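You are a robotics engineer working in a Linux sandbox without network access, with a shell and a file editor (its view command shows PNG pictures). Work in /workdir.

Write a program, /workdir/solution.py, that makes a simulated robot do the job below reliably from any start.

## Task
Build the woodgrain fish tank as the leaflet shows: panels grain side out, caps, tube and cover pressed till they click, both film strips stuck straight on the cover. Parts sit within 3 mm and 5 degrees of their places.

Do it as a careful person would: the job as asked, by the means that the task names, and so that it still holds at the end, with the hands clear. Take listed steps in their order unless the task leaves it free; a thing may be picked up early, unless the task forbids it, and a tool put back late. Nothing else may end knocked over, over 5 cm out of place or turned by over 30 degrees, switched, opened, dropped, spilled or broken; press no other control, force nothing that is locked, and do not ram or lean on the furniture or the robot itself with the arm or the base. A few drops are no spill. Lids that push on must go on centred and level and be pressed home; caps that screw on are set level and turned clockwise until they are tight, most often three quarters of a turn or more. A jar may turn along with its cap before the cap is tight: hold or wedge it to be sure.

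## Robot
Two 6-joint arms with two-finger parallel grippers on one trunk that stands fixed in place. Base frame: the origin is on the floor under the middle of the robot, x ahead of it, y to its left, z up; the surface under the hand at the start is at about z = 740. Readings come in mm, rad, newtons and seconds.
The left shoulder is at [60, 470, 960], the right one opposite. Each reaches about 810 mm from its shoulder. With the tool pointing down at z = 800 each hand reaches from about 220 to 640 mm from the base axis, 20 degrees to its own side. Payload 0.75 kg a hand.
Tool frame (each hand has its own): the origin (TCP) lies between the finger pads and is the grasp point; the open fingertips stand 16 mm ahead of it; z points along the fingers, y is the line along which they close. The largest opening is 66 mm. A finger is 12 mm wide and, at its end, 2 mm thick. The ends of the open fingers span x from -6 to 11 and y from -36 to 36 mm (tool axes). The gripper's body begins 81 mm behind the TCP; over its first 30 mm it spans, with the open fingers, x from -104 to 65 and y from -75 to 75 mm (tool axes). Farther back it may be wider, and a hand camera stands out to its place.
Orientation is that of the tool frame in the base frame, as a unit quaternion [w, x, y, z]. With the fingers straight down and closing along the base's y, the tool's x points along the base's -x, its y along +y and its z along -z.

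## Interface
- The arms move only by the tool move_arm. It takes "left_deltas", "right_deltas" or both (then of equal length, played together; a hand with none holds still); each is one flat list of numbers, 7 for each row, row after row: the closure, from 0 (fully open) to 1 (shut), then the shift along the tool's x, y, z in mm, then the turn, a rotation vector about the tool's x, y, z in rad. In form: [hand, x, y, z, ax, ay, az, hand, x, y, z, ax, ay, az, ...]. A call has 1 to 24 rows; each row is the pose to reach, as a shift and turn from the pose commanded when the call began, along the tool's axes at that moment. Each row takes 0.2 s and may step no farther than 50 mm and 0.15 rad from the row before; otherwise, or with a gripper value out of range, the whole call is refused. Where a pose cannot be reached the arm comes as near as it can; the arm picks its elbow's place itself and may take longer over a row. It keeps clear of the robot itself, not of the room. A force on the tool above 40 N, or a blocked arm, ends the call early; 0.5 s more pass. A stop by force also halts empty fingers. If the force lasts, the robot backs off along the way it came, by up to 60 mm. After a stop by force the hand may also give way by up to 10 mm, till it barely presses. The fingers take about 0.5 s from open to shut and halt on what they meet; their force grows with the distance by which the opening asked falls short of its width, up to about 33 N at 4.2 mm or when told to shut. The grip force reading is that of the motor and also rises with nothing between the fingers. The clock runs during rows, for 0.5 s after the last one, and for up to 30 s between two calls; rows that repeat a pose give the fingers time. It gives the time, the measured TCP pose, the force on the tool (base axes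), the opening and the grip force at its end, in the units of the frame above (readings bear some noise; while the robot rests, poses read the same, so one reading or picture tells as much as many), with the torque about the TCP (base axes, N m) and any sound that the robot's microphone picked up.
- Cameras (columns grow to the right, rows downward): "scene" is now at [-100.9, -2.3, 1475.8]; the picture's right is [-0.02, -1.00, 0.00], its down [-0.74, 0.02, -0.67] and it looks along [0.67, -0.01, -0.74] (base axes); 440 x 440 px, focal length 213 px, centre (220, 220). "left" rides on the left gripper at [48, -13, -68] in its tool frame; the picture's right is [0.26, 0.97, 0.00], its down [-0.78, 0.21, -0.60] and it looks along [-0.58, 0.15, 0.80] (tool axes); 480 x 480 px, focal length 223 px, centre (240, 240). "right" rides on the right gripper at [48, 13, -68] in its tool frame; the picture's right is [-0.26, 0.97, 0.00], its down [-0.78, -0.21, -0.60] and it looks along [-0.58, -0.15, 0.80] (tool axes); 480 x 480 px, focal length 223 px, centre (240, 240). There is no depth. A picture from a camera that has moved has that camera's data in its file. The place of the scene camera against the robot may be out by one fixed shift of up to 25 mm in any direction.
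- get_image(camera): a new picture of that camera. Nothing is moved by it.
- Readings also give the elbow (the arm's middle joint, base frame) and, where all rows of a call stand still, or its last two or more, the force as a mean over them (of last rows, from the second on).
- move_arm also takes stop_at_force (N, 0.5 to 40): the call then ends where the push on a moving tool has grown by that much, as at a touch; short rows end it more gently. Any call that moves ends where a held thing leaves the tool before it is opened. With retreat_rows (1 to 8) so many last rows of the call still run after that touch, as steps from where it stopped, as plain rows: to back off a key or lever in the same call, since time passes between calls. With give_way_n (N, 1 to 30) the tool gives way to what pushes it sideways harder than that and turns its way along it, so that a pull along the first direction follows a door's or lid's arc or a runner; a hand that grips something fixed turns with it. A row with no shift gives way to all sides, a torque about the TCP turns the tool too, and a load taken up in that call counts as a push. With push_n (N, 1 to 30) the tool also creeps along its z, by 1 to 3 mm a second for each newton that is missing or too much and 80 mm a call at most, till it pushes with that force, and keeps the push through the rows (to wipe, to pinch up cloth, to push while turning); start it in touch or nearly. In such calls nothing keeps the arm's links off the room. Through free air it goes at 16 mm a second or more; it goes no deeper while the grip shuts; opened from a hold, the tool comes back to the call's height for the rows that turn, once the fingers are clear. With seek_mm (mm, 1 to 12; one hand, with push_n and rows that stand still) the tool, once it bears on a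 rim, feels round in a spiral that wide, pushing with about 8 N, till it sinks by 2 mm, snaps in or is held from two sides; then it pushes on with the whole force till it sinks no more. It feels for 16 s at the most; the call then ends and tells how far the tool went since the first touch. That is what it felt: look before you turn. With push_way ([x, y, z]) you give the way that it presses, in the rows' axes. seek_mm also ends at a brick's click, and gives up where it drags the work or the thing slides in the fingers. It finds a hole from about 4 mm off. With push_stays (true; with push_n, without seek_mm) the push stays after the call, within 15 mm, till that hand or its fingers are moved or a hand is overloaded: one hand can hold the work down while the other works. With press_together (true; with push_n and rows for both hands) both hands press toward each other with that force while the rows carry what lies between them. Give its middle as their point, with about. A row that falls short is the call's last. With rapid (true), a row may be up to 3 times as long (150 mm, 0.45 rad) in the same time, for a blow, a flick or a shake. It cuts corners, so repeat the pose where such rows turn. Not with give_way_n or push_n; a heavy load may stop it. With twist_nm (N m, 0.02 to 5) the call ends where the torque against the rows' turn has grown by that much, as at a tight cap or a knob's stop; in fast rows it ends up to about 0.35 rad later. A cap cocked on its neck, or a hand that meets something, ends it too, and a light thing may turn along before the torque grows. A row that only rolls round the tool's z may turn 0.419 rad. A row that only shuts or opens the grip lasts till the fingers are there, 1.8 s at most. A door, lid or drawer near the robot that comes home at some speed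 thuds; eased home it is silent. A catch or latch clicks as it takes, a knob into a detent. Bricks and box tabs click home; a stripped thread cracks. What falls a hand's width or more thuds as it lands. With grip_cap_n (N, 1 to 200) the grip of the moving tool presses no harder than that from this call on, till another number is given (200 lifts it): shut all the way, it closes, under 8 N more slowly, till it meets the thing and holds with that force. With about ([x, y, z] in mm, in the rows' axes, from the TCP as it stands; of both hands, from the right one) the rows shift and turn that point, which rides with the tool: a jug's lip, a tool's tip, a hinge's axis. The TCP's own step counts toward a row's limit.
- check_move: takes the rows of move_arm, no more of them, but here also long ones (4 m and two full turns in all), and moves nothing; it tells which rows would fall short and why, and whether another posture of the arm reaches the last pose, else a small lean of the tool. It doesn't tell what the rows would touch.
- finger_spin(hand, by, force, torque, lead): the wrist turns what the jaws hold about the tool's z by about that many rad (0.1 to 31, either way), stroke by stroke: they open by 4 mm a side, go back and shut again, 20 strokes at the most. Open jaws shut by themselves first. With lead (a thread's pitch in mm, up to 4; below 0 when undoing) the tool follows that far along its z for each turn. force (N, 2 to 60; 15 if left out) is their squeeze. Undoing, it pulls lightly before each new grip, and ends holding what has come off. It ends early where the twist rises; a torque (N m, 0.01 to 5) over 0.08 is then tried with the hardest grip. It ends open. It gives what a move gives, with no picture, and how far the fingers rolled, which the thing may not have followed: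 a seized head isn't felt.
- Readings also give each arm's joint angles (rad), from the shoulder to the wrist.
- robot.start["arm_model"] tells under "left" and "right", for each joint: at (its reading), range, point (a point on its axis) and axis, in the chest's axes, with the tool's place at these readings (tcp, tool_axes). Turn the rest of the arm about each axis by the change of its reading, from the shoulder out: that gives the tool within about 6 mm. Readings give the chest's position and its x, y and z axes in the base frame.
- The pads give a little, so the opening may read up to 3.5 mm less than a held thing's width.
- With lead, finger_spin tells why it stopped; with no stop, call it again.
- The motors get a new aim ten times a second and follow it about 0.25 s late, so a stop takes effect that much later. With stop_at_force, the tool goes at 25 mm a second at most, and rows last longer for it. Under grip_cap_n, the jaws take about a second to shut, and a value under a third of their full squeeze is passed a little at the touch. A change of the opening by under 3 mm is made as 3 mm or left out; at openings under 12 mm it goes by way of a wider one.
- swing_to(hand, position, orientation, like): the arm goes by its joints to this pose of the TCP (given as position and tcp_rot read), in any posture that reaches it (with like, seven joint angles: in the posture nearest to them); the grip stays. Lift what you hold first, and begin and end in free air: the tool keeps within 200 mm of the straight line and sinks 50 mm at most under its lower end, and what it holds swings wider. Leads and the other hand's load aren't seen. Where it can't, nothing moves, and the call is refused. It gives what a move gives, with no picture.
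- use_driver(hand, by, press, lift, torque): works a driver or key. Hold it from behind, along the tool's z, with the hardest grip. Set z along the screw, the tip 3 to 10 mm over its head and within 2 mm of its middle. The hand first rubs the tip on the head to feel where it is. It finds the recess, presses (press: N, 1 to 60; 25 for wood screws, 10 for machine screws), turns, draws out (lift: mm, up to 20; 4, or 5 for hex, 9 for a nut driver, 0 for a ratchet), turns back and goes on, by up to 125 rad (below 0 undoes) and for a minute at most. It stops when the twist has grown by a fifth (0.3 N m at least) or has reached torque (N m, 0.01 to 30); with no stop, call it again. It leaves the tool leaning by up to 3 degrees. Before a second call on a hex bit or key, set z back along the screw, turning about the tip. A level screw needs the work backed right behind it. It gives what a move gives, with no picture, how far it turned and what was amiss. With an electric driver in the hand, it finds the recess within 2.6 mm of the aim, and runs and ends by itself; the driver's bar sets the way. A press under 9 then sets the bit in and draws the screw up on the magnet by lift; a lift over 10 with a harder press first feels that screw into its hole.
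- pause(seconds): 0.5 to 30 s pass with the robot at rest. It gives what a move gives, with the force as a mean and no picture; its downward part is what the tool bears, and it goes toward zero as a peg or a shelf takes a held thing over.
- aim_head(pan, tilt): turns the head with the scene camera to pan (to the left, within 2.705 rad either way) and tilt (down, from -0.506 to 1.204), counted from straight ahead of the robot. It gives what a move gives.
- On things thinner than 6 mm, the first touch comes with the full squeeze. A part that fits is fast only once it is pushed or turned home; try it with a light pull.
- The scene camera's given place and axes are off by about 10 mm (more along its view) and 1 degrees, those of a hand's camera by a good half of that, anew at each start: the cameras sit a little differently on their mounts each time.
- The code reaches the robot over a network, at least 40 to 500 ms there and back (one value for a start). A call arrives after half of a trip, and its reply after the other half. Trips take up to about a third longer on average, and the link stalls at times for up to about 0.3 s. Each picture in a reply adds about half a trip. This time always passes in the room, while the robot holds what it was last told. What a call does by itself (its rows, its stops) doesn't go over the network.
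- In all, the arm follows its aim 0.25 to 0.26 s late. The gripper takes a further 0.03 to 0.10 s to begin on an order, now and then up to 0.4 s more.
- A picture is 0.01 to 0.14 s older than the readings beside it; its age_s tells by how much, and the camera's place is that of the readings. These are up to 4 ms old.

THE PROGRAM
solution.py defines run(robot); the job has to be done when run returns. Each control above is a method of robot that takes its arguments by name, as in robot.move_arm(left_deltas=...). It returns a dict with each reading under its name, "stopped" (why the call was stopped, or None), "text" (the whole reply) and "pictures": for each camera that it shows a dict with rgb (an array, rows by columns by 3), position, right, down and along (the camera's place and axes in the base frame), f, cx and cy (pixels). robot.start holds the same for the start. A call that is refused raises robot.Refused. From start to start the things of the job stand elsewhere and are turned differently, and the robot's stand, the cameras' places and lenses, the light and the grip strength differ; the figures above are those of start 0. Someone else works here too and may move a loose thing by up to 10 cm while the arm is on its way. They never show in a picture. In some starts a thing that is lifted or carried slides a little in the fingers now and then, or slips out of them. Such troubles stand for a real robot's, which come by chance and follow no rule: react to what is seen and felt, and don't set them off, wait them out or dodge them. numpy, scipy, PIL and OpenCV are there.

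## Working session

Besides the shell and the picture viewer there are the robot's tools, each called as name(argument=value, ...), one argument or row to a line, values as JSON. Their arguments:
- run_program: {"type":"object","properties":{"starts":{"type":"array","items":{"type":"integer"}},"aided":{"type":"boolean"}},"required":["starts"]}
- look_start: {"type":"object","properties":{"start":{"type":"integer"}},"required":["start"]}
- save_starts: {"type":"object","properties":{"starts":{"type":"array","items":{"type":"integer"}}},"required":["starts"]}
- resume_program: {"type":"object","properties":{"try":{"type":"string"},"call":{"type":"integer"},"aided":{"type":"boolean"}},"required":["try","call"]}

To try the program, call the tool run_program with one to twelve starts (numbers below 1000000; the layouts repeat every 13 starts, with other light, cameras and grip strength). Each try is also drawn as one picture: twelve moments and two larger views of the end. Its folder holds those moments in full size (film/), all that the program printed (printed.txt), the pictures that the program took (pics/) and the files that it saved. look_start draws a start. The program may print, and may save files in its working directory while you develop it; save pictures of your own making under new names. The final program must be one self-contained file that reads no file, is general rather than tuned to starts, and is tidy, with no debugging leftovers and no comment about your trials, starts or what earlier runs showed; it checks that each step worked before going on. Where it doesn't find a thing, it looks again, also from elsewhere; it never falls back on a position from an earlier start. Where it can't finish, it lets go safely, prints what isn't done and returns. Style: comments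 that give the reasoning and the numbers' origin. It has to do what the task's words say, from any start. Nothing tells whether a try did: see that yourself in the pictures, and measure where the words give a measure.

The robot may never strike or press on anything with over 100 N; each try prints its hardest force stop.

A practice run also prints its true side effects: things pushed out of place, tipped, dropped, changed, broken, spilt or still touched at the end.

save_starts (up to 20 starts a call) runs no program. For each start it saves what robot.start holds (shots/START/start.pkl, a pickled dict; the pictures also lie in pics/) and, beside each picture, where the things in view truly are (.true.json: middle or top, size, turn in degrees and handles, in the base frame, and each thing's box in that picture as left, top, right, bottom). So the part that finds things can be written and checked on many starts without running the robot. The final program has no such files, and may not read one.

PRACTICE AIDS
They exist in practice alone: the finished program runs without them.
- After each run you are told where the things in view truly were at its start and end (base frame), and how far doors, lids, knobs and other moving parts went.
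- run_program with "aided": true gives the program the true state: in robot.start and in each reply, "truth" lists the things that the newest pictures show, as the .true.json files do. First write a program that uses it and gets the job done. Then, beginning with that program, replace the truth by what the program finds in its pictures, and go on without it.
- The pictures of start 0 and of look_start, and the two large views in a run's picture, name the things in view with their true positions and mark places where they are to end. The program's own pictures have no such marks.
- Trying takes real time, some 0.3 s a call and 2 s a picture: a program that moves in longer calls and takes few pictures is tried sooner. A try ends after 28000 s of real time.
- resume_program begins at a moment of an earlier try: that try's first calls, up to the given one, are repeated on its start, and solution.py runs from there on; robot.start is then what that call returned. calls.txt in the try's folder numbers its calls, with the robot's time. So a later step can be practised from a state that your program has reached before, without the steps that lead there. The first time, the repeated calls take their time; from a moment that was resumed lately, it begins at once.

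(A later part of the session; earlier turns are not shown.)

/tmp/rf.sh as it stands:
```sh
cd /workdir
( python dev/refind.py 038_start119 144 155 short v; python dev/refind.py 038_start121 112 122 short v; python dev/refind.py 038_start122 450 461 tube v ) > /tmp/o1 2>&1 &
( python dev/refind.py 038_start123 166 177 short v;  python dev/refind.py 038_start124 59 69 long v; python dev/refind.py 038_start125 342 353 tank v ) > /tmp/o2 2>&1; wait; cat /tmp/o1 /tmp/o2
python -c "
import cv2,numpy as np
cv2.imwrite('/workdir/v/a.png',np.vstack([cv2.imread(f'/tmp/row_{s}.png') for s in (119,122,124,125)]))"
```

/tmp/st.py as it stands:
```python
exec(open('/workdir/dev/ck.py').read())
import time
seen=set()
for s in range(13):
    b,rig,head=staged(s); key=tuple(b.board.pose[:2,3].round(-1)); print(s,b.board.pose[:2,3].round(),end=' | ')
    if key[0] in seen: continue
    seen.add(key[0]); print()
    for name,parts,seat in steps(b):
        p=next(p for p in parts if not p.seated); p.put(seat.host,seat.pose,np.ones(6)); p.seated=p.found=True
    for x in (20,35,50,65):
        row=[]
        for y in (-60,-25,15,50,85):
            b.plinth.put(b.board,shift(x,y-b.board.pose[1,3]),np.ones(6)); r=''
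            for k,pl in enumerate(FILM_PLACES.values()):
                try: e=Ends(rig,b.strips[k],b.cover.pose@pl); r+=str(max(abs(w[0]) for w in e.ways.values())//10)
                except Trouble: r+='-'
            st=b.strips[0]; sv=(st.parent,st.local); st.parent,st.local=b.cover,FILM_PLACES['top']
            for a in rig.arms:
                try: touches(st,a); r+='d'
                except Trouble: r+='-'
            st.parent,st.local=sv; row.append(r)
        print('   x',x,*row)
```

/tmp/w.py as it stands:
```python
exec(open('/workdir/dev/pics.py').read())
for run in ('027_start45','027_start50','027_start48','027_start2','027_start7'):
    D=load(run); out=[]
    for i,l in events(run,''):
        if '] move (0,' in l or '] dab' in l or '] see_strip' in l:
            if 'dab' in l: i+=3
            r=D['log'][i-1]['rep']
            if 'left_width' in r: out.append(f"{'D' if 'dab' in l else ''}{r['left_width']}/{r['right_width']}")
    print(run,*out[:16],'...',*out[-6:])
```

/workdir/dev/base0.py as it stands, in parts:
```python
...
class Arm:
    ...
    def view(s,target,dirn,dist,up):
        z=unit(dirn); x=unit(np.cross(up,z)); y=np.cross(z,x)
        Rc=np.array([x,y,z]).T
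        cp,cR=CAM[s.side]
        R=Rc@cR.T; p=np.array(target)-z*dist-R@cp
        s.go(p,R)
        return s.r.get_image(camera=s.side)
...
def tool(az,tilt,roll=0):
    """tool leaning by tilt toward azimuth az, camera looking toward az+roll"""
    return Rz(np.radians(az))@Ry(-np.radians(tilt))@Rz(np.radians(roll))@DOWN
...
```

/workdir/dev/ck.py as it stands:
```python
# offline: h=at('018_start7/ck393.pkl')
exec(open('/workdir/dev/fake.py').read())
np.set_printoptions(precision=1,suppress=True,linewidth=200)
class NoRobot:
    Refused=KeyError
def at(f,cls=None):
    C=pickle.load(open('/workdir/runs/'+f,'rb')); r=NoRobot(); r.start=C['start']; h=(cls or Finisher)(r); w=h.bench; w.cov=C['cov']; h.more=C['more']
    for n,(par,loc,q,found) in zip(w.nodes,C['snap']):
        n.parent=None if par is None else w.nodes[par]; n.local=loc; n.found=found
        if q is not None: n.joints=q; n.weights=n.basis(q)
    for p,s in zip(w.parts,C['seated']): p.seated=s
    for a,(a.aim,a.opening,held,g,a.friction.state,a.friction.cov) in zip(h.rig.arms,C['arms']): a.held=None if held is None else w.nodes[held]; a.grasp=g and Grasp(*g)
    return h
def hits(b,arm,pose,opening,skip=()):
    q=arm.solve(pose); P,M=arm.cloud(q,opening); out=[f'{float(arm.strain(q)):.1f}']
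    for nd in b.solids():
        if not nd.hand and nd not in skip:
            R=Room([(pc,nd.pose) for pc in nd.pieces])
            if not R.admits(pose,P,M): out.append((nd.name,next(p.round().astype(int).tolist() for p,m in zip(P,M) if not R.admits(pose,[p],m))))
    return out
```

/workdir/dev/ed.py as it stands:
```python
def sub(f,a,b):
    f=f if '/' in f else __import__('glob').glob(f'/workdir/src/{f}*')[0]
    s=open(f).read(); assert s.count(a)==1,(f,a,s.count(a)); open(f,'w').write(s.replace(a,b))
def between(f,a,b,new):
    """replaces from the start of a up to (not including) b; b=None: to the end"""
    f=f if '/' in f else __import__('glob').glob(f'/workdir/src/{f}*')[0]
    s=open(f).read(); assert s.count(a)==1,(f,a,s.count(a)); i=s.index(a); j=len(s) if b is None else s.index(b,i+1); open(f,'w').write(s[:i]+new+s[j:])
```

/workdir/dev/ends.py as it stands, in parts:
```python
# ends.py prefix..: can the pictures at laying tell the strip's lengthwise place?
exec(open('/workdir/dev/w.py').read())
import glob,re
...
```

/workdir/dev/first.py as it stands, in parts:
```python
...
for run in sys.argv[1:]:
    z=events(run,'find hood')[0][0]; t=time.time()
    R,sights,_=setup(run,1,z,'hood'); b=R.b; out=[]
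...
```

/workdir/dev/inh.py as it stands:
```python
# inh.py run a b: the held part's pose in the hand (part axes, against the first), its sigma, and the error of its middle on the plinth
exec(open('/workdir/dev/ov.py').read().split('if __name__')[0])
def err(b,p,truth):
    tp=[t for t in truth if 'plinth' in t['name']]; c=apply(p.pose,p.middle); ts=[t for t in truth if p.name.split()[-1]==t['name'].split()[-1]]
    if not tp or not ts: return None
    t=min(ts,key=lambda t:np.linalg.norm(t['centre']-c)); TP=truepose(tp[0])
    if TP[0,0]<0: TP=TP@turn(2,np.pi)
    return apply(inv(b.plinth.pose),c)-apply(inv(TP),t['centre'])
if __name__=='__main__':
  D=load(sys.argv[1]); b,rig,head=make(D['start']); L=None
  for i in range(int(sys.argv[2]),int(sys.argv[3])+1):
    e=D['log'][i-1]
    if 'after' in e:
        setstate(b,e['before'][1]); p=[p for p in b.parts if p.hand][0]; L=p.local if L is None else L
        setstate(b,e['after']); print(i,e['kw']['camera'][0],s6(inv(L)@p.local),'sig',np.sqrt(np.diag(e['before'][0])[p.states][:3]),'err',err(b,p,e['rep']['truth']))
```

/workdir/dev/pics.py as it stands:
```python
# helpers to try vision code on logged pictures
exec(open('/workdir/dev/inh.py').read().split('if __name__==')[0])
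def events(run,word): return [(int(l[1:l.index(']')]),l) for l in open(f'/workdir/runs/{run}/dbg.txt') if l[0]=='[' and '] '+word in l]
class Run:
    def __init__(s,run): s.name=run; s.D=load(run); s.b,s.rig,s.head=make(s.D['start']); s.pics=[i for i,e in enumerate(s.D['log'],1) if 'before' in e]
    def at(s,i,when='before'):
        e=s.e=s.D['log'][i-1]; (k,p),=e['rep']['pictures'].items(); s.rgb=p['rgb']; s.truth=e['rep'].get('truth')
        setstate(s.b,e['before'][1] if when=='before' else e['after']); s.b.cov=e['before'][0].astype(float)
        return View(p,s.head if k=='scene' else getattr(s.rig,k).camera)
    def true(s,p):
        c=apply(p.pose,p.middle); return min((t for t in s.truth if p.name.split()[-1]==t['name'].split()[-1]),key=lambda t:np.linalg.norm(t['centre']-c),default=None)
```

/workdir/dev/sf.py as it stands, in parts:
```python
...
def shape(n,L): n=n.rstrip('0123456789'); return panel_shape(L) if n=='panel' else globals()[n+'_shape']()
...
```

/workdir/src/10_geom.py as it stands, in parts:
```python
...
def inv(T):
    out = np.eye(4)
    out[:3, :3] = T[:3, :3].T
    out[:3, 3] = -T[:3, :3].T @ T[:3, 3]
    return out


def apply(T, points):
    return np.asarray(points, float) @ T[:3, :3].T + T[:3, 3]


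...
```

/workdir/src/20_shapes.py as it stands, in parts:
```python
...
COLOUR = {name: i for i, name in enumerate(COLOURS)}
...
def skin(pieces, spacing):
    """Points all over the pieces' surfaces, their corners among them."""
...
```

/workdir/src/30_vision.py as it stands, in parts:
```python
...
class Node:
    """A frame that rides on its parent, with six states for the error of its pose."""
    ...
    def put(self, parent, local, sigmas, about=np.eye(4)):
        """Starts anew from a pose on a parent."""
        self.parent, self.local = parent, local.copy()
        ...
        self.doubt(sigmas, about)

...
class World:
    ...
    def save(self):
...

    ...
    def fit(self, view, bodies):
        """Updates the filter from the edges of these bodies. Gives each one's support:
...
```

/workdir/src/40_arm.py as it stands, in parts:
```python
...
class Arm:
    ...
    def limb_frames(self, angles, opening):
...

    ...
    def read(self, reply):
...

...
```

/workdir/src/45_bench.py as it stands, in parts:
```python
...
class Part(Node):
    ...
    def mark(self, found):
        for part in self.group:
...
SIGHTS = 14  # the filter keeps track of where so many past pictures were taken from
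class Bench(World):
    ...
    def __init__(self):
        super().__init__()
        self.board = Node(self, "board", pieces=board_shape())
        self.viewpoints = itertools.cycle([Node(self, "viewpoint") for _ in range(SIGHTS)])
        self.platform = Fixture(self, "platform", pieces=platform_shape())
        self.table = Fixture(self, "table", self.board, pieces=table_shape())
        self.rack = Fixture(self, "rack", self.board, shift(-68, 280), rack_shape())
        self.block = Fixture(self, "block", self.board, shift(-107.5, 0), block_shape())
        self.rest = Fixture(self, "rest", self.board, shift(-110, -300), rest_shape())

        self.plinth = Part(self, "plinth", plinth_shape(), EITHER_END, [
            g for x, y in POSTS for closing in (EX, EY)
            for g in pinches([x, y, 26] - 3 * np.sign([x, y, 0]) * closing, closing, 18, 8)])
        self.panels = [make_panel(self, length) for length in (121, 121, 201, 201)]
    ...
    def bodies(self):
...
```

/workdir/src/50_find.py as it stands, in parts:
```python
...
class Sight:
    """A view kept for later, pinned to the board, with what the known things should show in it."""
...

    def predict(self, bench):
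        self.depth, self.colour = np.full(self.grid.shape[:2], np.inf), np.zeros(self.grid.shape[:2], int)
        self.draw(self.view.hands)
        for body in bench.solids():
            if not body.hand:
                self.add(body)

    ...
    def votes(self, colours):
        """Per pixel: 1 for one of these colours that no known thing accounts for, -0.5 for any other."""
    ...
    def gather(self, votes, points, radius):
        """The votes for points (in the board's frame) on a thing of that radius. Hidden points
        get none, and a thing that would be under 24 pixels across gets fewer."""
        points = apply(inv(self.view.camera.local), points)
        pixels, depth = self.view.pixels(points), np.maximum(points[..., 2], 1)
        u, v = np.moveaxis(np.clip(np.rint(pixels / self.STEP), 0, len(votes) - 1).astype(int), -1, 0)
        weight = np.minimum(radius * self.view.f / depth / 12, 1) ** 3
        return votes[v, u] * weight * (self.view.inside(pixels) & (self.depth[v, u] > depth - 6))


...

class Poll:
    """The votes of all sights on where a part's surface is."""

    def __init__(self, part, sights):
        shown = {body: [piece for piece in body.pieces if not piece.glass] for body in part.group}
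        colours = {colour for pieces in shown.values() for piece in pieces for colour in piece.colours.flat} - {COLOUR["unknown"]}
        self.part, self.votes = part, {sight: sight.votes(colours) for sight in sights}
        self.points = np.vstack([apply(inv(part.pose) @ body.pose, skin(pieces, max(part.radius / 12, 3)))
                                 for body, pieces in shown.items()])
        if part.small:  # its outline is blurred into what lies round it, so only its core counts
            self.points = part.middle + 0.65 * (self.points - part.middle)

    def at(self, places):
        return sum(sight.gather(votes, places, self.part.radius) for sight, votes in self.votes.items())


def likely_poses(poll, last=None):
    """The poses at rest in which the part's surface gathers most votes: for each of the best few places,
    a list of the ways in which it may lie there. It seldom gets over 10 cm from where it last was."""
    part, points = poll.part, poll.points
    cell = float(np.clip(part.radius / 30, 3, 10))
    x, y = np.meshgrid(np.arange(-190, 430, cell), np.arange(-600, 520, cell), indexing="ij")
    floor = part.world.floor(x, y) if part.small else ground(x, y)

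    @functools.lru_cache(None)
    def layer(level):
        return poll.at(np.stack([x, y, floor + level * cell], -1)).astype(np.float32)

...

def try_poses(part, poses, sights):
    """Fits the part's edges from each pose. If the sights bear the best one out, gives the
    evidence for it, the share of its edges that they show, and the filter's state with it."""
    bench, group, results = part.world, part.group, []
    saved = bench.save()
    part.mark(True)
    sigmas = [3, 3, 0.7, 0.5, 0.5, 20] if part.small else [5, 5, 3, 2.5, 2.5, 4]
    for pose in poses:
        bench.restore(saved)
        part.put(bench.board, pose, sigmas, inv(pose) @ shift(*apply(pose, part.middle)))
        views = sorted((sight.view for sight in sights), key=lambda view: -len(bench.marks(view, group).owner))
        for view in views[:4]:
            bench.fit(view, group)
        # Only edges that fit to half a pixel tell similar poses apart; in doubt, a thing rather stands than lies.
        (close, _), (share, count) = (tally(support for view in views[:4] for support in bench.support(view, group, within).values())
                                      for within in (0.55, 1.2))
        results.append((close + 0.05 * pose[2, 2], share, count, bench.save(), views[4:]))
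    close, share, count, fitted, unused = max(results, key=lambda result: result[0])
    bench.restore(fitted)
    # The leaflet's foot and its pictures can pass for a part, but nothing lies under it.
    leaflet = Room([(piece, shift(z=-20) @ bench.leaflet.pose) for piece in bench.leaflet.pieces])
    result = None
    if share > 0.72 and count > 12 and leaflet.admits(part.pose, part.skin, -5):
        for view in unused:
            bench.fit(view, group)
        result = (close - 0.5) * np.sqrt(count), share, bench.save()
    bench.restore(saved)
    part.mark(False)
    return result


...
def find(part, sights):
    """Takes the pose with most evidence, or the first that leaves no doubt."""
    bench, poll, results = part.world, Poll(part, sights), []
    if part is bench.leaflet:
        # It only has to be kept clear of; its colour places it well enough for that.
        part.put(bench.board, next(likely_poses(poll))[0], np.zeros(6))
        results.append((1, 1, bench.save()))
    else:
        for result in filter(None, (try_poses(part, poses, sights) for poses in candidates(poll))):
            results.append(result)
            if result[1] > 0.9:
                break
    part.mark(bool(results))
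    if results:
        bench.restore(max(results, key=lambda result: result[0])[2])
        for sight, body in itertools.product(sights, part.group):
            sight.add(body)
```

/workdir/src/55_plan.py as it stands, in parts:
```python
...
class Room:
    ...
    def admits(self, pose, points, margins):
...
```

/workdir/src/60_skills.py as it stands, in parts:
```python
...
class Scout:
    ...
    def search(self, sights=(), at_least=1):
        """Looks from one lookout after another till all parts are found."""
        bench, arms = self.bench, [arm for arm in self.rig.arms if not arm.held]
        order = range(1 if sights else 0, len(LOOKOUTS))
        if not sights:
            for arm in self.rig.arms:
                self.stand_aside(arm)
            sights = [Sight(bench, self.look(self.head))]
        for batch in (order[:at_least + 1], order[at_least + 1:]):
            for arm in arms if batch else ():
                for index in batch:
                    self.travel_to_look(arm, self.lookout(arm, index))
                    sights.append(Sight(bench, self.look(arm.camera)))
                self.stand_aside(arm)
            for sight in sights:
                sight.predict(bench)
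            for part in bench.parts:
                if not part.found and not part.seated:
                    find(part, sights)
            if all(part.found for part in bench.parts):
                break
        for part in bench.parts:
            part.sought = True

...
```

```bash
cd /workdir && cat src/30_vision.py | sed -n 1,120p; python dev/st.py 040 2>&1 | tail -30; grep -n "find\|DROP" runs/040_start141/printed.txt | head -40
```

```text
# ----------------------------------------------------------------------------
# One Kalman filter holds all that is uncertain: the errors of the arms'
# readings, the cameras' mounts and the pose of each thing on what carries it.
# Pictures update it through the things' edges. So whatever one picture shows
# together is known well against each other, whatever the readings' errors are.
# ----------------------------------------------------------------------------

class Node:
    """A frame that rides on its parent, with six states for the error of its pose."""

    size, found = 6, True

    def __init__(self, world, name, parent=None, local=np.eye(4), pieces=()):
        self.world, self.name, self.parent, self.pieces = world, name, parent, list(pieces)
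        self.local = local.copy()
        self.states = world.enrol(self)

    @property
    def pose(self):
        return self.local if self.parent is None else self.parent.pose @ self.local

    def gain(self):
        """The frame's twist in the base for a change of each state."""
        G = np.zeros((6, len(self.world.cov))) if self.parent is None else self.parent.gain()
        G[:, self.states] = adjoint(self.pose)[:, :self.size]
        return G

    def nudge(self, change):
        self.local = self.local @ twist(change)

    def doubt(self, sigmas, about=np.eye(4)):
        """It may have moved by about so much (mm and degrees, in a frame on it)."""
        root = adjoint(about) * sigmas * [1, 1, 1, DEG, DEG, DEG]
        self.world.cov[self.states, self.states] += root @ root.T

    def put(self, parent, local, sigmas, about=np.eye(4)):
        """Starts anew from a pose on a parent."""
        self.parent, self.local = parent, local.copy()
        self.world.cov[self.states, :] = self.world.cov[:, self.states] = 0
        self.doubt(sigmas, about)

    def hand_to(self, parent):
        """Changes the carrier, keeping the pose and all that is known of it."""
        F = np.eye(len(self.world.cov))
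        F[self.states] = np.linalg.solve(adjoint(self.pose), self.gain() - parent.gain())
        self.parent, self.local = parent, inv(parent.pose) @ self.pose
        self.world.cov = F @ self.world.cov @ F.T

    @property
    def hand(self):
        """The tool that carries it, if any."""
        return self if isinstance(self, Tool) else self.parent and self.parent.hand

    def rides_on(self, other):
        return self is other or (self.parent is not None and self.parent.rides_on(other))


class Fixture(Node):
    """A frame whose pose on its parent is known exactly."""

    size = 0

    def nudge(self, change):
        pass


class Tool(Node):
    """The true tool frame: the read joint angles plus errors in three groups.

    Six fixed offsets, four sags in proportion to the weight's lever about a
    joint, and six loose angles (play, load) that are renewed as the arm moves.
    The offsets' 0.04 rad each add up to the 2 to 6 degrees that the robot is said to be off."""

    size = 16
    LOOSE = np.array([1.5, 1.5, 2.5, 3, 3, 3.5]) * 1e-3

    def __init__(self, world, side):
        stand = Node(world, side + " shoulder", None, shift(*shoulder(side)))
        stand.doubt([2, 2, 2, 0.4, 0.4, 0])
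        super().__init__(world, side + " hand", stand)
        self.side, self.joints, self.local = side, np.zeros(6), np.zeros(self.size)
        self.weights = self.basis(self.joints)
        world.cov[self.states, self.states] = np.diag(np.r_[np.full(6, 0.04), np.full(4, 0.01), self.LOOSE] ** 2)

    def basis(self, q):
        levers = -jacobian(self.side, q, apply(forward(self.side, q), [0, 0, -110]))[2]
        return np.hstack([np.eye(6), np.diag(levers / [1, 500, 300, 100, 100, 1])[:, 1:5], np.eye(6)])

    @property
    def origin(self):
        return self.parent.pose @ shift(*-shoulder(self.side))

    @property
    def angles(self):
        return self.joints + self.weights @ self.local

    @property
    def pose(self):
        return self.origin @ forward(self.side, self.angles)

    def gain(self):
        G = self.parent.gain()
        G[:, self.states] = jacobian(self.side, self.angles, np.zeros(3)) @ self.weights
        return G

    def nudge(self, change):
        self.local = self.local + change

    def loosen(self, share):
        """Lets so much of what is known of each loose angle lapse."""
        loose = np.arange(self.states.stop - 6, self.states.stop)
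        keep = np.sqrt(1 - np.clip(share, 0, 1)) * np.ones(6)
        cov = self.world.cov
        cov[loose, :] *= keep[:, None]
        cov[:, loose] *= keep
        cov[loose, loose] += (1 - keep ** 2) * self.LOOSE ** 2
        self.local = self.local * np.r_[np.ones(self.size - 6), keep]

    def moved_to(self, q):
        self.loosen(1 - np.exp(-np.abs(q - self.joints).max() / 0.3))
119 | >>None | heard: thud@160 | !stopped on the way@160 | !a part isn't in sight@194
122 | >> 7 (left hand): the held thing left the tool; the commanded @51 | !stopped on the way@51 | lost panel@80 | !no hand can take it there@104
123 | !stopped on the way@159 | !no hand can take it there@175
124 | !stopped on the way@54 | !no hand can take it there@87
138 | !stopped on the way@49 | cap@205:7p,2,2p | cap@240:3p,2p | cap@273:9p,2,2p | !the cap needed a closer look@307 | cap@316:7p,2,2p | !stopped on the way@352 | lost plinth,panel,panel,panel,panel,cap,cap,cap,cap@375 | >> 4 (left hand): the arm was blocked; the commanded pose is n@376 | !stopped on the way@376 | >> 5 (left hand): the arm was blocked; the commanded pose is n@377 | !stopped on the way@377 | !no hand can take it there@423
139 | !stopped on the way@75 | hood@365:2p,2,2p,2p | !stopped on the way@430 | cover@451:1p,1,1p
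140 | >>None | heard: thud@136 | !stopped on the way@137 | !no hand can take it there@191
141 | !stopped on the way@51 | !no hand can take it there@137
142 | !stopped on the way@49 | lost strip@200 | lost cap@206 | cap@214:7p,2,2p | cap@275:8p,2,2p | cap@309:8p,2,2p | !stopped on the way@383 | hood@407:2p,1,1p,2p | !stopped on the way@444 | tube@466:13p,14 | !the tube has turned in the fingers@489 | tube@509:18,18,18 | !the tube won't go home@531 | tube@550:16p,4p | >> 3 (right hand): the held thing left the tool; the commanded@594 | !the tube won't click@596 | tube@608:14p,12,18 | !the tube has turned in the fingers@637 | tube@657:7p,4p | >> 3 (right hand): the held thing left the tool; the commanded@701 | !the tube won't click@703 | tube@715:19,19 | !the tube has turned in the fingers@733 | tube@756:12p,6 | !the tube has turned in the fingers@780 | tube@801:10p,6 | !the tube has turned in the fingers@823 | tube@842:16p,14 | !the tube has turned in the fingers@865
143 | >>None | heard: thud@77 | !stopped on the way@78 | !missed the long panel@102 | lost panel@106 | !the long panel has been moved@106 | !no room round the long panel@121 | !no hand can take it there@122
```

View /tmp/row_122.png

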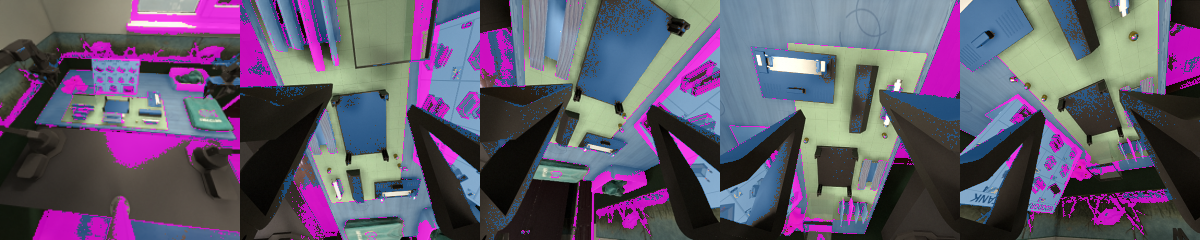

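```bash
cd /workdir && cat dev/slips.py; python dev/slips.py 2>&1 | tail -50; cat dev/ed.py; cat dev/near.py | head -60
```

```text
import sys,glob,re,collections
picks=collections.Counter()
for f in [f for a in sys.argv[1:] for f in sorted(glob.glob(f'/workdir/runs/{a}*/dbg.txt'))]:
    out=[];plan=act=cl='';n=0
    for l in open(f):
        w=re.sub(r' +',' ',l).split()
        if len(w)<2 or l[0]!='[': continue
        if w[1]=='plan_route' and len(w)>5: plan=re.sub(r' +',' ',l).split('plan_route ')[1].split(' to ')[0]
        if w[1] in('pick','insert','set_down','hand_over','press_home','slide','put_aside'): act=w[1]
        if w[1]=='pick': picks[w[-2]]+=1; n+=1
        if w[1]=='clasp': cl=w[4]
        if 'left the tool' in l and act!='press_home': out.append(f'{w[0]} pick#{n} {act} {plan} w{cl} row{w[5]}')
    if out: print(f.split('/')[-2],*out,sep='\n    ')
print(picks)
Counter()
def sub(f,a,b):
    f=f if '/' in f else __import__('glob').glob(f'/workdir/src/{f}*')[0]
    s=open(f).read(); assert s.count(a)==1,(f,a,s.count(a)); open(f,'w').write(s.replace(a,b))
def between(f,a,b,new):
    """replaces from the start of a up to (not including) b; b=None: to the end"""
    f=f if '/' in f else __import__('glob').glob(f'/workdir/src/{f}*')[0]
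    s=open(f).read(); assert s.count(a)==1,(f,a,s.count(a)); i=s.index(a); j=len(s) if b is None else s.index(b,i+1); open(f,'w').write(s[:i]+new+s[j:])
# near.py run calls..: the model's least gaps between each arm and other things
exec(open('/workdir/dev/pics.py').read())
def gaps(R,i):
    R.at(i,'after'); out=[]
    for e in R.D['log'][:i][::-1]:
        if 'left_width' in e['rep']: break
    for arm in R.rig.arms: arm.width=e['rep'][arm.side+'_width']
    for arm in R.rig.arms:
        P=arm.cloud(arm.tool.angles,arm.width)[0]; W=apply(arm.tool.pose,P); r=np.r_[np.zeros(len(P)-8),np.full(8,42)]
        for nd in R.b.solids():
            if nd.hand is not arm.tool:
                d=np.min([(apply(inv(nd.pose),W)@pc.normals.T+pc.offsets).max(1)-r for pc in nd.pieces],0)
                out.append((round(d.min()),arm.side[0],nd.name+'*'*bool(nd.hand),P[d.argmin()].round().astype(int).tolist()))
    return sorted(out)
if __name__=='__main__':
    R=Run(sys.argv[1])
    for i in map(int,sys.argv[2:]): print(i,*gaps(R,i)[:7])
```

```bash
cd /workdir && ls runs | sed 's/_start.*//' | sort | uniq -c | tr '\n' ' '; python dev/slips.py 02 03 2>&1 | cut -c1-170 | tail -70; du -sh runs
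```

```text
      1 002       1 003       1 004       3 005       1 006       1 007       2 008      12 010       1 011       2 012       2 013       2 014       1 015       2 016       2 017       2 018       1 019       1 020       1 021       1 022       1 023       1 024       1 025       6 026       9 027       1 028       8 029       1 030       1 031      12 032       8 033       8 034      12 035       1 036      12 037       8 038      12 039      10 040 027_start45
    [474] pick#13 insert cover right 0.7 at [ -0. -22. 18.] dir [ 0. 0.7 -0.7] w55.1 row6
027_start51
    [330] pick#7 insert cap right 0.6 at [-4. 4. 20.] dir [ 0.4 -0.4 -0.8] w14.6 row3
027_start7
    [401] pick#12 pick cover right 0.5 at [ 0. -6. 17.] dir [ 0. 0.7 -0.7] w54.9 row7
029_start55
    [405] pick#9 insert tank left 0.1 at [-58. 5. 109.] dir [ 0. -0.5 -0.9] w2.6 row6
    [546] pick#13 insert cover right 0.7 at [ 0. -22. 17.] dir [-0. 0.7 -0.7] w55.1 row17
030_start53
    [383] pick#0   w row12
032_start55
    [430] pick#11 pick cap right 0.4 at [-3. -2. 19.] dir [ 0.3 0.2 -0.9] w14.5 row8
032_start57
    [303] pick#9 pick cap right 1.6 at [-14. -5. 4.] dir [0.9 0.3 0.4] w14.8 row2
032_start65
    [469] pick#12 pick cover right 0.4 at [ 0. -5. 18.] dir [ 0. 0.6 -0.8] w55.0 row6
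033_start57
    [631] pick#18 insert cover right 0.5 at [ 0. -5. 18.] dir [-0. 0.6 -0.8] w55.0 row24
033_start61
    [443] pick#13 insert cover right 0.5 at [ 0. -21. 18.] dir [-0. 0.7 -0.7] w54.9 row5
034_start57
    [356] pick#14 pick cap right 0.8 at [-14. 0. 12.] dir [ 0.9 0. -0.5] w13.3 row6
    [404] pick#16 pick cap right 1.2 at [-13. 5. 12.] dir [ 0.8 -0.3 -0.5] w13.3 row3
034_start79
    [373] pick#10 pick hood right 1.9 at [-36. 0. 28.] dir [ 0.7 0. -0.7] w43.2 row5
035_start94
    [478] pick#13 pick cover right 2.2 at [ 0. -36. 17.] dir [ 0. 0.7 -0.7] w55.1 row7
    [501] pick#14 insert cover right 3.2 at [ -0. -51. 17.] dir [ 0. 0.7 -0.7] w55.2 row8
037_start112
    [62] pick#1 pick long panel left 3.7 at [ 0. -46. 38.] dir [ 0. 0.6 -0.8] w2.7 row8
037_start113
    [391] pick#12 pick cover right 1.5 at [ 0. -24. 12.] dir [ 0. 0.6 -0.8] w55.1 row5
Counter({'cap': 363, 'panel': 330, 'cover': 83, 'hood': 81, 'tank': 70, 'tube': 66})
8.9G	runs
```

```bash
cd /workdir && tar czf bak/16.tgz src && cat > /tmp/e1.py <<'EOF'
exec(open('/workdir/dev/ed.py').read())
sub('50','''    def predict(self, bench):
        self.depth, self.colour''','''    def predict(self, bench):
        self.eye = self.view.camera.local  # copied, as the filter gives that viewpoint to a later sight
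        self.depth, self.colour''')
sub('50','points = apply(inv(self.view.camera.local), points)','points = apply(inv(self.eye), points)')
between('50','class Poll:','def likely_poses','''class Poll:
    """The votes of all sights on where a part's surface is. Clutter of its colour, like the leaflet's
    foot, was already there when all parts were accounted for; the sights of that time vote against it."""

    def __init__(self, part, sights):
        shown = {body: [piece for piece in body.pieces if not piece.glass] for body in part.group}
        colours = {colour for pieces in shown.values() for piece in pieces for colour in piece.colours.flat} - {COLOUR["unknown"]}
        earlier = [] if part.small else part.world.complete_sights
        self.part, self.votes = part, {sight: sight.votes(colours) for sight in sights}
        self.clutter = {sight: np.maximum(sight.votes(colours), 0) * len(sights) / len(earlier) for sight in earlier}
        self.points = np.vstack([apply(inv(part.pose) @ body.pose, skin(pieces, max(part.radius / 12, 3)))
                                 for body, pieces in shown.items()])
        if part.small:  # its outline is blurred into what lies round it, so only its core counts
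            self.points = part.middle + 0.65 * (self.points - part.middle)

    def count(self, ballots, places):
        return sum(sight.gather(votes, places, self.part.radius) for sight, votes in ballots.items())

    def at(self, places):
        return self.count(self.votes, places) - self.count(self.clutter, places)

    def finds_clutter(self, pose):
        now, before = (np.mean(self.count(ballots, apply(pose, self.points))) for ballots in (self.votes, self.clutter))
        return before > 0.4 * max(now, 1)


''')
sub('50','def try_poses(part, poses, sights):','def try_poses(poll, poses):')
sub('50','''    bench, group, results = part.world, part.group, []
    saved = bench.save()
    part.mark(True)''','''    part, results = poll.part, []
    bench, group, saved = part.world, part.group, part.world.save()
    part.mark(True)''')
sub('50','(sight.view for sight in sights), key','(sight.view for sight in poll.votes), key')
sub('50','''    # The leaflet's foot and its pictures can pass for a part, but nothing lies under it.''','''    # The leaflet's pictures can pass for a part, but nothing lies under it.''')
sub('50','and leaflet.admits(part.pose, part.skin, -5):','and leaflet.admits(part.pose, part.skin, -5) and not poll.finds_clutter(part.local):')
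sub('50','try_poses(part, poses, sights) for','try_poses(poll, poses) for')
sub('45','''        self.viewpoints = itertools.cycle([Node(self, "viewpoint") for _ in range(SIGHTS)])
''','''        self.viewpoints = itertools.cycle([Node(self, "viewpoint") for _ in range(SIGHTS)])
        self.complete_sights = []  # those of the first search that found all parts
''')
sub('60','''            if all(part.found for part in bench.parts):
                break
''','''            if all(part.found for part in bench.parts):
                bench.complete_sights = bench.complete_sights or sights
                break
''')
EOF
python /tmp/e1.py; cat dev/log.py; cat dev/pics.py; sed -n 120,175p src/30_vision.py
```

```text
# ---- development only ----
import pickle, time, traceback, sys
np.set_printoptions(precision=1, suppress=True, linewidth=200)
LOG=[]; OUT=open('dbg.txt','w')
MUTE=[]
def dbg(*a): MUTE or print(f'[{len(LOG)}]',*a,file=OUT,flush=True)
def s6(T): return untwist(T)*[1,1,1,1/DEG,1/DEG,1/DEG]
class Spy:
    def __init__(s,r): s.r=r; s.start=r.start; s.Refused=r.Refused; s.truth=r.start.get('truth'); s.t=0
    def __getattr__(s,n):
        def f(**kw):
            t=time.time(); rep=getattr(s.r,n)(**kw); s.t+=time.time()-t
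            if rep.get('truth'): s.truth=rep['truth']
            LOG.append(dict(name=n,kw=kw,rep=dict(rep)))
            extra=[l for l in rep['text'].split('\n') if l and not l.startswith(('clock','left_','right_','chest','head pan','left joints','right joints','stops so far','stopped'))]
            if n!='get_image' and (extra or rep.get('stopped')): dbg('  >>',rep.get('stopped'),'|',' / '.join(extra)[:300])
            return rep
        return f
def note(**kw): LOG[-1].update(kw)
def snapshot(w): return [(w.nodes.index(n.parent) if n.parent else None,n.local.copy(),getattr(n,'joints',None),n.found) for n in w.nodes]
_fit=World.fit
def fit(w,view,bodies,*a,**k):
    e=view.entry if view.hands is None else None
    if e is not None and 'before' not in e: e['before']=(w.cov.astype(np.float32),snapshot(w))
    s=_fit(w,view,bodies,*a,**k)
    if e is not None: e['after']=snapshot(w)
    return s
World.fit=fit
_vi=View.__init__
def vi(v,*a): _vi(v,*a); v.entry=LOG[-1] if LOG and LOG[-1]['name']=='get_image' else None
View.__init__=vi
_look=Scout.look
def look(s,camera,*a,**k):
    v=_look(s,camera,*a,**k); v.entry['after']=snapshot(s.bench); sh,n=tally(v.supports.values())
    dbg(f'  look {camera.name[0]} {sh:.2f}/{n:.0f}',*[f"{b.name}{'*' if b.hand else ''}{'' if b.found else '(LOST)'} {x[0]:.2f}/{x[1]:.0f}" for b,x in v.supports.items() if (x[1]>7 and x[0]<.7) or not b.found or (b.hand and b.name!='finger')])
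    return v
Scout.look=look
def traced(cls,name,fmt=None):
    f=getattr(cls,name) if cls else globals()[name]
    def g(*a,**k):
        if not fmt: dbg(name,*[getattr(x,'name',None) or x.side for x in a if isinstance(x,(Node,Arm))]); return f(*a,**k)
        t=time.time(); r=f(*a,**k); dbg(name,fmt(r,*a),f'{time.time()-t:.0f}s' if time.time()-t>2 else ''); return r
    setattr(cls,name,g) if cls else globals().__setitem__(name,g)
traced(None,'find',lambda r,p,s:f'{p.name} {p.found} {s6(p.local).round()}')
traced(None,'plan_route',lambda r,p,*a:p.name+' '+' + '.join(f'{l.arm.side} {l.cost:.1f} at {l.grasp.pose[:3,3].round()} dir {l.grasp.pose[:3,2]} to {l.goal[:3,3].round()}' for l in r or []))
for _n in ('search','pick','slide','hand_over','set_down','insert','press_home','put_aside','inspect'): traced(Builder,_n)
traced(None,'height',lambda r,p,s:f'{r:.1f} at {s6(inv(s.host.pose@s.pose)@p.pose)} +-{uncertainty(p,s.host,p.world.cov):.1f}')
traced(Builder,'push',lambda r,s,a,f,*m:f'{f} tip {apply(a.tool.pose,TIP)} force {a.force}')
traced(Finisher,'see_strip',lambda r,h,s,*a:f'{r} {min((s6(inv(p)@s.local) for p in FILM_PLACES.values()),key=np.linalg.norm)}')
traced(Ends,'__init__',lambda r,e,*a:list(e.ways.values()))
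traced(Ends,'move',lambda r,e,f,s,*a:f'{s[-1]} {s6(inv(f[-1])@e.between())} {e.rig.left.force} {e.rig.right.force} {[(*map(int,t["centre"]),t["tilt"]) for t in e.rig.robot.truth or [] if "strip" in t["name"]]}')
traced(Finisher,'dab'); traced(Finisher,'take_back')
_ins=Builder.insert
def ins(s,a,seat): p=a.held; _ins(s,a,seat); dbg('SEATED',s6(inv(seat.host.pose@seat.pose)@p.pose))
Builder.insert=ins
_cm=Rig.command
def cm(s,tracks,**k): r=_cm(s,tracks,**k); note(aims={a.side:(a.aim,a.tool.joints) for a in tracks}); return r
Rig.command=cm
traced(Builder,'clasp',lambda r,s,a,p,g:f'{r} width {a.width} off {s6(p.local@g.pose)}')
_bs=Builder.best_station
def bs(s,e):
    MUTE.append(1)
    try: return _bs(s,e)
    finally: MUTE.pop()
Builder.best_station=bs
traced(Builder,'best_station',lambda r,s,e:f'{s6(inv(s.bench.board.pose)@s.bench.plinth.pose)[[0,1,5]]} -> {None if r is None else s6(inv(s.bench.board.pose)@r)[[0,1,5]]}')
traced(Builder,'shift_plinth',lambda r,s,e:f'{s6(inv(s.bench.board.pose)@s.bench.plinth.pose)[[0,1,5]]}')
_tr=Trouble.__init__
def tr(s,*a): _tr(s,*a); dbg('TROUBLE',*a)
Trouble.__init__=tr
def checkpoint(h,**more):
    w=h.bench; ix=lambda n: None if n is None else w.nodes.index(n)
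    pickle.dump(dict(start=h.first,cov=w.cov,snap=snapshot(w),seated=[p.seated for p in w.parts],more=more,
        arms=[(a.aim,a.opening,ix(a.held),a.grasp and tuple(a.grasp),a.friction.state,a.friction.cov) for a in h.rig.arms]),open(f'ck{len(LOG)}.pkl','wb')); dbg('checkpoint')
def builder(robot,cls=None):
    """a new one, or after resume_program the one of the checkpoint named in dev/resume.txt"""
    cls=cls or Builder
    if robot.start['clock']==0: h=cls(robot); h.first=dict(robot.start); h.more={}; return h
    import glob
    now=robot.start
    Cs={f:pickle.load(open('/workdir/runs/'+f,'rb')) for f in open('/workdir/dev/resume.txt').read().split()[::-1]}
    f=min(Cs,key=lambda f:max(np.abs(q-read_joints(s,now)).max() for s,q in zip(SIDE,[x[2] for x in Cs[f]['snap'] if x[2] is not None]))); C=Cs[f]
    robot.start=C['start']; h=cls(robot); h.first=C['start']; w=h.bench; w.cov=C['cov']; h.more=C['more']
    LOG.extend(dict(name='old',rep={}) for _ in range(int(f.split('ck')[-1][:-4])))
    for n,(par,loc,q,found) in zip(w.nodes,C['snap']):
        n.parent=None if par is None else w.nodes[par]; n.local=loc; n.found=found
        if q is not None: n.joints=q; n.weights=n.basis(q)
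    for p,s in zip(w.parts,C['seated']): p.seated=s
    for a,(a.aim,a.opening,held,g,a.friction.state,a.friction.cov) in zip(h.rig.arms,C['arms']): a.held=None if held is None else w.nodes[held]; a.grasp=g and Grasp(*g)
    h.rig.take(now); return h
def spied(f):
    def run(robot):
        r=Spy(robot); t=time.time()
        try: f(r)
        except Exception: print(traceback.format_exc()[-120:]); dbg(traceback.format_exc())
        finally:
            pickle.dump(dict(start=dict(r.start),log=LOG),open('log.pkl','wb'))
            print('calls',len(LOG),'pics',sum(l['name']=='get_image' for l in LOG),'real',round(time.time()-t),'in calls',round(r.t))
    return run
# helpers to try vision code on logged pictures
exec(open('/workdir/dev/inh.py').read().split('if __name__==')[0])
def events(run,word): return [(int(l[1:l.index(']')]),l) for l in open(f'/workdir/runs/{run}/dbg.txt') if l[0]=='[' and '] '+word in l]
class Run:
    def __init__(s,run): s.name=run; s.D=load(run); s.b,s.rig,s.head=make(s.D['start']); s.pics=[i for i,e in enumerate(s.D['log'],1) if 'before' in e]
    def at(s,i,when='before'):
        e=s.e=s.D['log'][i-1]; (k,p),=e['rep']['pictures'].items(); s.rgb=p['rgb']; s.truth=e['rep'].get('truth')
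        setstate(s.b,e['before'][1] if when=='before' else e['after']); s.b.cov=e['before'][0].astype(float)
        return View(p,s.head if k=='scene' else getattr(s.rig,k).camera)
    def true(s,p):
        c=apply(p.pose,p.middle); return min((t for t in s.truth if p.name.split()[-1]==t['name'].split()[-1]),key=lambda t:np.linalg.norm(t['centre']-c),default=None)
        self.loosen(1 - np.exp(-np.abs(q - self.joints).max() / 0.3))
        self.joints, self.weights = q, self.basis(q)


class View:
    """A picture and the camera's node."""

    def __init__(self, picture, camera):
        self.camera, self.f = camera, picture["f"]
        self.centre = np.array([picture["cx"], picture["cy"]]) - 0.5
        self.image = cv2.GaussianBlur(picture["rgb"].astype(np.float32), (0, 0), 0.6)
        self.size = len(self.image)
        self.hands = None  # for a view that is kept: the hands' pieces, where they were in it

    def pixels(self, points):
        """Pixels of points given in the camera's frame."""
        return points[..., :2] / np.maximum(points[..., 2:], 1e-3) * self.f + self.centre

    def rays(self, pixels):
        flat = (pixels - self.centre) / self.f
        return np.concatenate([flat, np.ones_like(flat[..., :1])], -1)

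    def inside(self, pixels, border=3):
        return ((pixels > border) & (pixels < self.size - 1 - border)).all(-1)

    def colours(self, pixels):
        grid = pixels.astype(np.float32)
        return cv2.remap(self.image, grid[..., 0], grid[..., 1], cv2.INTER_LINEAR, borderMode=cv2.BORDER_REPLICATE)


# Log RGB to brightness and two hues. The hues weigh more, as shadows leave them alone.
OPPONENT = np.array([[1 / 3, 1 / 3, 1 / 3], [2.5, -2.5, 0], [0.75, 0.75, -1.5]])


def tone(rgb):
    return np.log(np.asarray(rgb, np.float32) + 12) @ OPPONENT.T


TONES = tone([rgb for rgb, _ in COLOURS.values()])
SPREADS = np.array([spread for _, spread in COLOURS.values()])


def cast(view, placed, pixels):
    """Depth and colour of the first piece on the ray of each pixel."""
    rays, up = view.rays(pixels), view.camera.pose[2, :3]
    depth, colour = np.full(len(rays), np.inf), np.full(len(rays), COLOUR["unknown"])
    for piece, T in placed:
        corners = apply(T, piece.points)
        if piece.glass or corners[:, 2].max() < 5:
            continue
        near = np.arange(len(rays))
        if corners[:, 2].min() > 5:
            spots = view.pixels(corners)
            (left, top), (right, bottom) = spots.min(0), spots.max(0)
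            u, v = pixels.T
            near = np.flatnonzero((u >= left) & (u <= right) & (v >= top) & (v <= bottom))
```

```bash
cd /workdir && cat > dev/refind.py <<'EOF'
# refind.py run first last name [v]: repeats a search on the logged pictures first..last
exec(open('/workdir/dev/w.py').read())
def gather_sights(R,a,z):
    b=R.b; kept=[]
    for i in [p for p in R.pics if a<=p<=z]:
        v=R.at(i,'after')
        if i==max(p for p in R.pics if p<=z): R.at(i); b.fit(v,b.bodies())
        for arm in R.rig.arms:
            w=next((e['rep'][arm.side+'_width'] for e in R.D['log'][:i][::-1] if 'left_width' in e['rep']),66)
            for limb,fr in zip(arm.limbs,arm.limb_frames(arm.tool.joints,w)): limb.local=fr
        s=Sight(b,v); s.rgb=R.rgb; kept.append((s,s.view.camera.local))
    for s,l in kept: s.view.camera.put(b.board,l,[1,1,1,.1,.1,.1])
    for s,l in kept: s.predict(b)
    return [s for s,_ in kept]
def setup(run,a,z,name):
    R=Run(run); b=R.b
    if a>1:
        old=gather_sights(R,1,events(run,'find hood')[0][0])
        for p in b.parts:
            if not p.found: find(p,old)
        b.complete_sights=old
    sights=gather_sights(R,a,z)
    return R,sights,next(p for p in b.parts if name in p.name and not p.found)
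if __name__=='__main__':
    run,a,z,name=sys.argv[1],int(sys.argv[2]),int(sys.argv[3]),sys.argv[4]
    R,sights,part=setup(run,a,z,name); b=R.b
    _tp=try_poses;_t=tally;Q=[]
    def tally(s): r=_t(s); Q.append(r); return r
    def try_poses(P,poses):
        Q.clear(); t=time.time(); r=_tp(P,poses); part=P.part; pts=apply(poses[0],P.points)
        print(len(poses),r and (round(float(r[0]),1),round(float(r[1]),2)),apply(poses[0],part.middle).round(),f'votes {np.mean(P.count(P.votes,pts)):.2f} - {np.mean(P.count(P.clutter,pts)):.2f}',' '.join(f'{a[0]:.2f},{c[0]:.2f}/{c[1]:.0f}' for a,c in sorted(zip(Q[::2],Q[1::2]),key=lambda x:-x[0][0])[:3]),f'{time.time()-t:.0f}s'); return r
    if len(sys.argv)>5:
        P=Poll(part,sights); row=[]
        for s,v in P.votes.items():
            im=cv2.resize(s.rgb[...,::-1],v.shape[::-1]).astype(float); im[v>0]=im[v>0]*.3+[180,0,180]; im[v==0]=im[v==0]*.6+[100,50,0]; row.append(cv2.resize(im.clip(0,255).astype(np.uint8),(240,240)))
        cv2.imwrite(f'/tmp/row_{run[-3:]}.png',np.hstack(row[:5]))
    t=time.time(); find(part,sights); tr=[t for t in R.truth or [] if name.split()[-1] in t['name']]
    B=np.array([t['centre'] for e in R.D['log'] for t in e['rep'].get('truth') or [] if 'stand' in t['name']][0])-[-68,280,9]
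    print(run[-3:],part.found,apply(part.local,part.middle).round(),'x',part.local[:3,0],'y',part.local[:3,1],'true',[((t['centre']-B).astype(int).tolist(),t['tilt']) for t in tr if t['tilt']>6 or len(tr)==1],f'{time.time()-t:.0f}s')
EOF
grep -n "search\|\] find\|DROP" runs/040_start141/dbg.txt | cut -c1-120 | tail -8;  python dev/refind.py 040_start122 55 66 "long panel"; sed -i 's/ v;/;/g; s/ v )/ )/g' /tmp/rf.sh; sed -i '/^python -c/,$d' /tmp/rf.sh; bash /tmp/rf.sh
```

```text
21:[29] find cap True [ 152. -175.    0.    0.   -0.    4.] 11s
40:[51] DROP long panel [503.3 225.9 932.3]
42:[54] search
48:[66] find long panel False [ 59. 173. 165. -13.  -2. -57.] 43s
57:[84] find long panel False [ 59. 173. 165. -13.  -2. -57.] 68s
64:[92] search
68:[99] find long panel False [ 59. 173. 165. -13.  -2. -57.] 41s
73:[108] find long panel True [ 272. -234.  -14.  -56.   68.   64.] 54s
1 (3.3, 0.82) [-51. 279.  27.] votes 2.58 - 0.13 0.78,0.82/97 0s
8 None [-53. 411.   0.] votes 0.43 - 0.09 0.21,0.30/23 0.10,0.00/7 0.09,0.30/23 2s
8 None [-57. 336.   0.] votes 0.39 - 0.08 0.14,0.12/8 0.14,0.17/35 0.14,0.17/29 2s
2 None [217. 145.  -7.] votes 3.30 - 2.11 0.77,0.79/75 0.04,0.08/132 1s
9 None [-53. 411.   0.] votes 0.43 - 0.09 0.09,0.15/27 0.07,0.04/48 0.05,0.16/32 2s
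12 (2.9, 0.82) [-53. 277.  29.] votes 2.79 - 0.15 0.77,0.84/89 0.75,0.82/93 0.74,0.85/100 3s
12 None [-51. 366.  24.] votes 1.80 - 0.11 0.54,0.69/83 0.47,0.58/38 0.46,0.58/52 2s
12 (2.9, 0.85) [-54. 281.  35.] votes 2.59 - 0.18 0.74,0.85/98 0.59,0.71/95 0.58,0.61/160 3s
122 True [-52. 273.  28.] x [1.  0.  0.2] y [-0.  1.  0.] true [([-52, 272, 28], 10)] 28s
1 None [-29. 209.  43.] votes 1.67 - 0.21 0.26,0.24/90 0s
3 (2.7, 0.91) [-16. 246.   2.] votes 1.63 - 0.07 0.79,0.91/88 0.14,0.24/42 0.07,0.20/40 1s
119 True [-24. 235.  17.] x [ 0. -0.  1.] y [ 0.7  0.7 -0. ] true [([-25, 233, 20], 90)] 2s
1 None [  5. 277.  28.] votes 1.24 - 0.07 0.21,0.40/78 0s
2 (1.4, 0.84) [ 11. 312.   2.] votes 1.71 - 0.03 0.76,0.84/31 0.54,0.76/29 0s
2 (1.3, 0.8) [ 11. 318.   5.] votes 1.62 - 0.01 0.73,0.80/30 0.51,0.70/30 0s
2 (1.1, 0.82) [ 11. 309.   2.] votes 1.68 - 0.04 0.70,0.82/28 0.53,0.72/29 0s
2 None [  8. 303.   5.] votes 1.93 - 0.05 0.61,0.68/34 0.52,0.81/26 0s
12 (2.1, 0.95) [ 13. 299.  14.] votes 3.00 - 0.04 0.81,0.95/57 0.74,0.86/70 0.55,0.73/45 4s
121 True [ 13. 305.  12.] x [0.5 0.  0.9] y [-0.  -1.   0.1] true [([13, 302, 11], 119)] 13s
1 None [ 59. -96. 145.] votes -1.21 - 0.16 0.05,0.11/79 0s
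1 (5.9, 1.0) [  50. -258.    8.] votes 2.00 - 0.00 0.97,1.00/126 0s
122 True [  49. -258.    8.] x [1.  0.1 0.1] y [-0.1  1.   0. ] true [([48, -256, 8], 61)] 1s
1 None [-43. 221.  44.] votes 1.85 - 0.29 0.36,0.46/98 0s
7 (1.0, 0.82) [-49. 243.   2.] votes 1.40 - 0.06 0.65,0.82/49 0.33,0.67/84 0.30,0.56/18 2s
7 (0.8, 0.81) [-52. 240.   2.] votes 1.35 - 0.07 0.62,0.81/48 0.36,0.67/84 0.30,0.56/18 1s
4 None [-46. 243.   2.] votes 1.37 - 0.07 0.51,0.64/78 0.36,0.65/84 0.21,0.75/16 1s
8 (0.9, 0.86) [-49. 234.   2.] votes 1.29 - 0.05 0.63,0.86/43 0.62,0.83/41 0.33,0.50/26 2s
12 (1.5, 0.86) [-49. 239.  25.] votes 3.51 - 0.22 0.63,0.86/118 0.61,0.88/114 0.48,0.67/99 3s
12 (1.5, 0.88) [-50. 238.  27.] votes 3.57 - 0.23 0.62,0.88/121 0.61,0.89/115 0.52,0.58/135 3s
12 (1.3, 0.86) [-48. 238.  26.] votes 3.56 - 0.23 0.60,0.86/118 0.58,0.89/123 0.46,0.60/109 3s
123 True [-48. 236.  21.] x [ 0.1 -0.1 -1. ] y [ 0.6  0.8 -0. ] true [([-48, 236, 20], 90)] 33s
1 None [ 33. 209.  29.] votes -0.84 - 0.02 0.02,0.04/162 0s
2 (1.6, 0.8) [-23. 179.   2.] votes 2.20 - 0.04 0.66,0.80/98 0.56,0.80/126 1s
2 (1.4, 0.73) [-23. 172.   2.] votes 2.15 - 0.04 0.60,0.73/150 0.52,0.57/119 1s
2 (1.6, 0.78) [-29. 189.   2.] votes 2.25 - 0.02 0.66,0.78/102 0.56,0.82/127 1s
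2 None [ -6. 117.   5.] votes 1.51 - 0.02 0.54,0.60/106 0.42,0.44/146 1s
12 None [-19. 207.  23.] votes 1.88 - 0.12 0.47,0.49/82 0.13,0.14/77 0.13,0.30/47 3s
12 (3.8, 0.86) [-29. 186.  23.] votes 3.83 - 0.05 0.77,0.86/167 0.77,0.87/190 0.69,0.90/198 3s
12 (4.5, 0.86) [-36. 184.  27.] votes 3.74 - 0.08 0.81,0.86/184 0.76,0.85/195 0.70,0.89/200 3s
124 True [-34. 187.  23.] x [0.4 0.1 0.9] y [-0.3  0.9  0.1] true [([-35, 186, 20], 101)] 28s
1 None [ 46.  47. 103.] votes -0.85 - 0.14 0.02,0.05/342 0s
4 None [ 37. 183.  60.] votes -0.28 - 0.15 0.29,0.40/505 0.13,0.19/564 0.09,0.11/569 1s
5 None [ 77. -40.  60.] votes -0.58 - 0.14 0.08,0.11/351 0.07,0.10/279 0.06,0.14/209 2s
4 None [237. -23.  56.] votes -0.28 - 0.12 0.00,0.00/0 0.00,0.00/0 0.00,0.00/0 0s
4 None [233. -23.  57.] votes -0.22 - 0.13 0.00,0.00/0 0.00,0.00/0 0.00,0.00/0 0s
12 None [ 32. 107. 121.] votes 0.68 - 0.20 0.26,0.47/51 0.23,0.34/98 0.20,0.23/186 4s
12 (9.8, 0.95) [ 35. 169.  95.] votes 1.63 - 0.26 0.94,0.95/410 0.93,0.94/417 0.92,0.94/402 4s
125 True [ 35. 166.  94.] x [-0.9 -0.5  0. ] y [ 0.5 -0.8  0.4] true [([35, 166, 95], 23)] 19s
```

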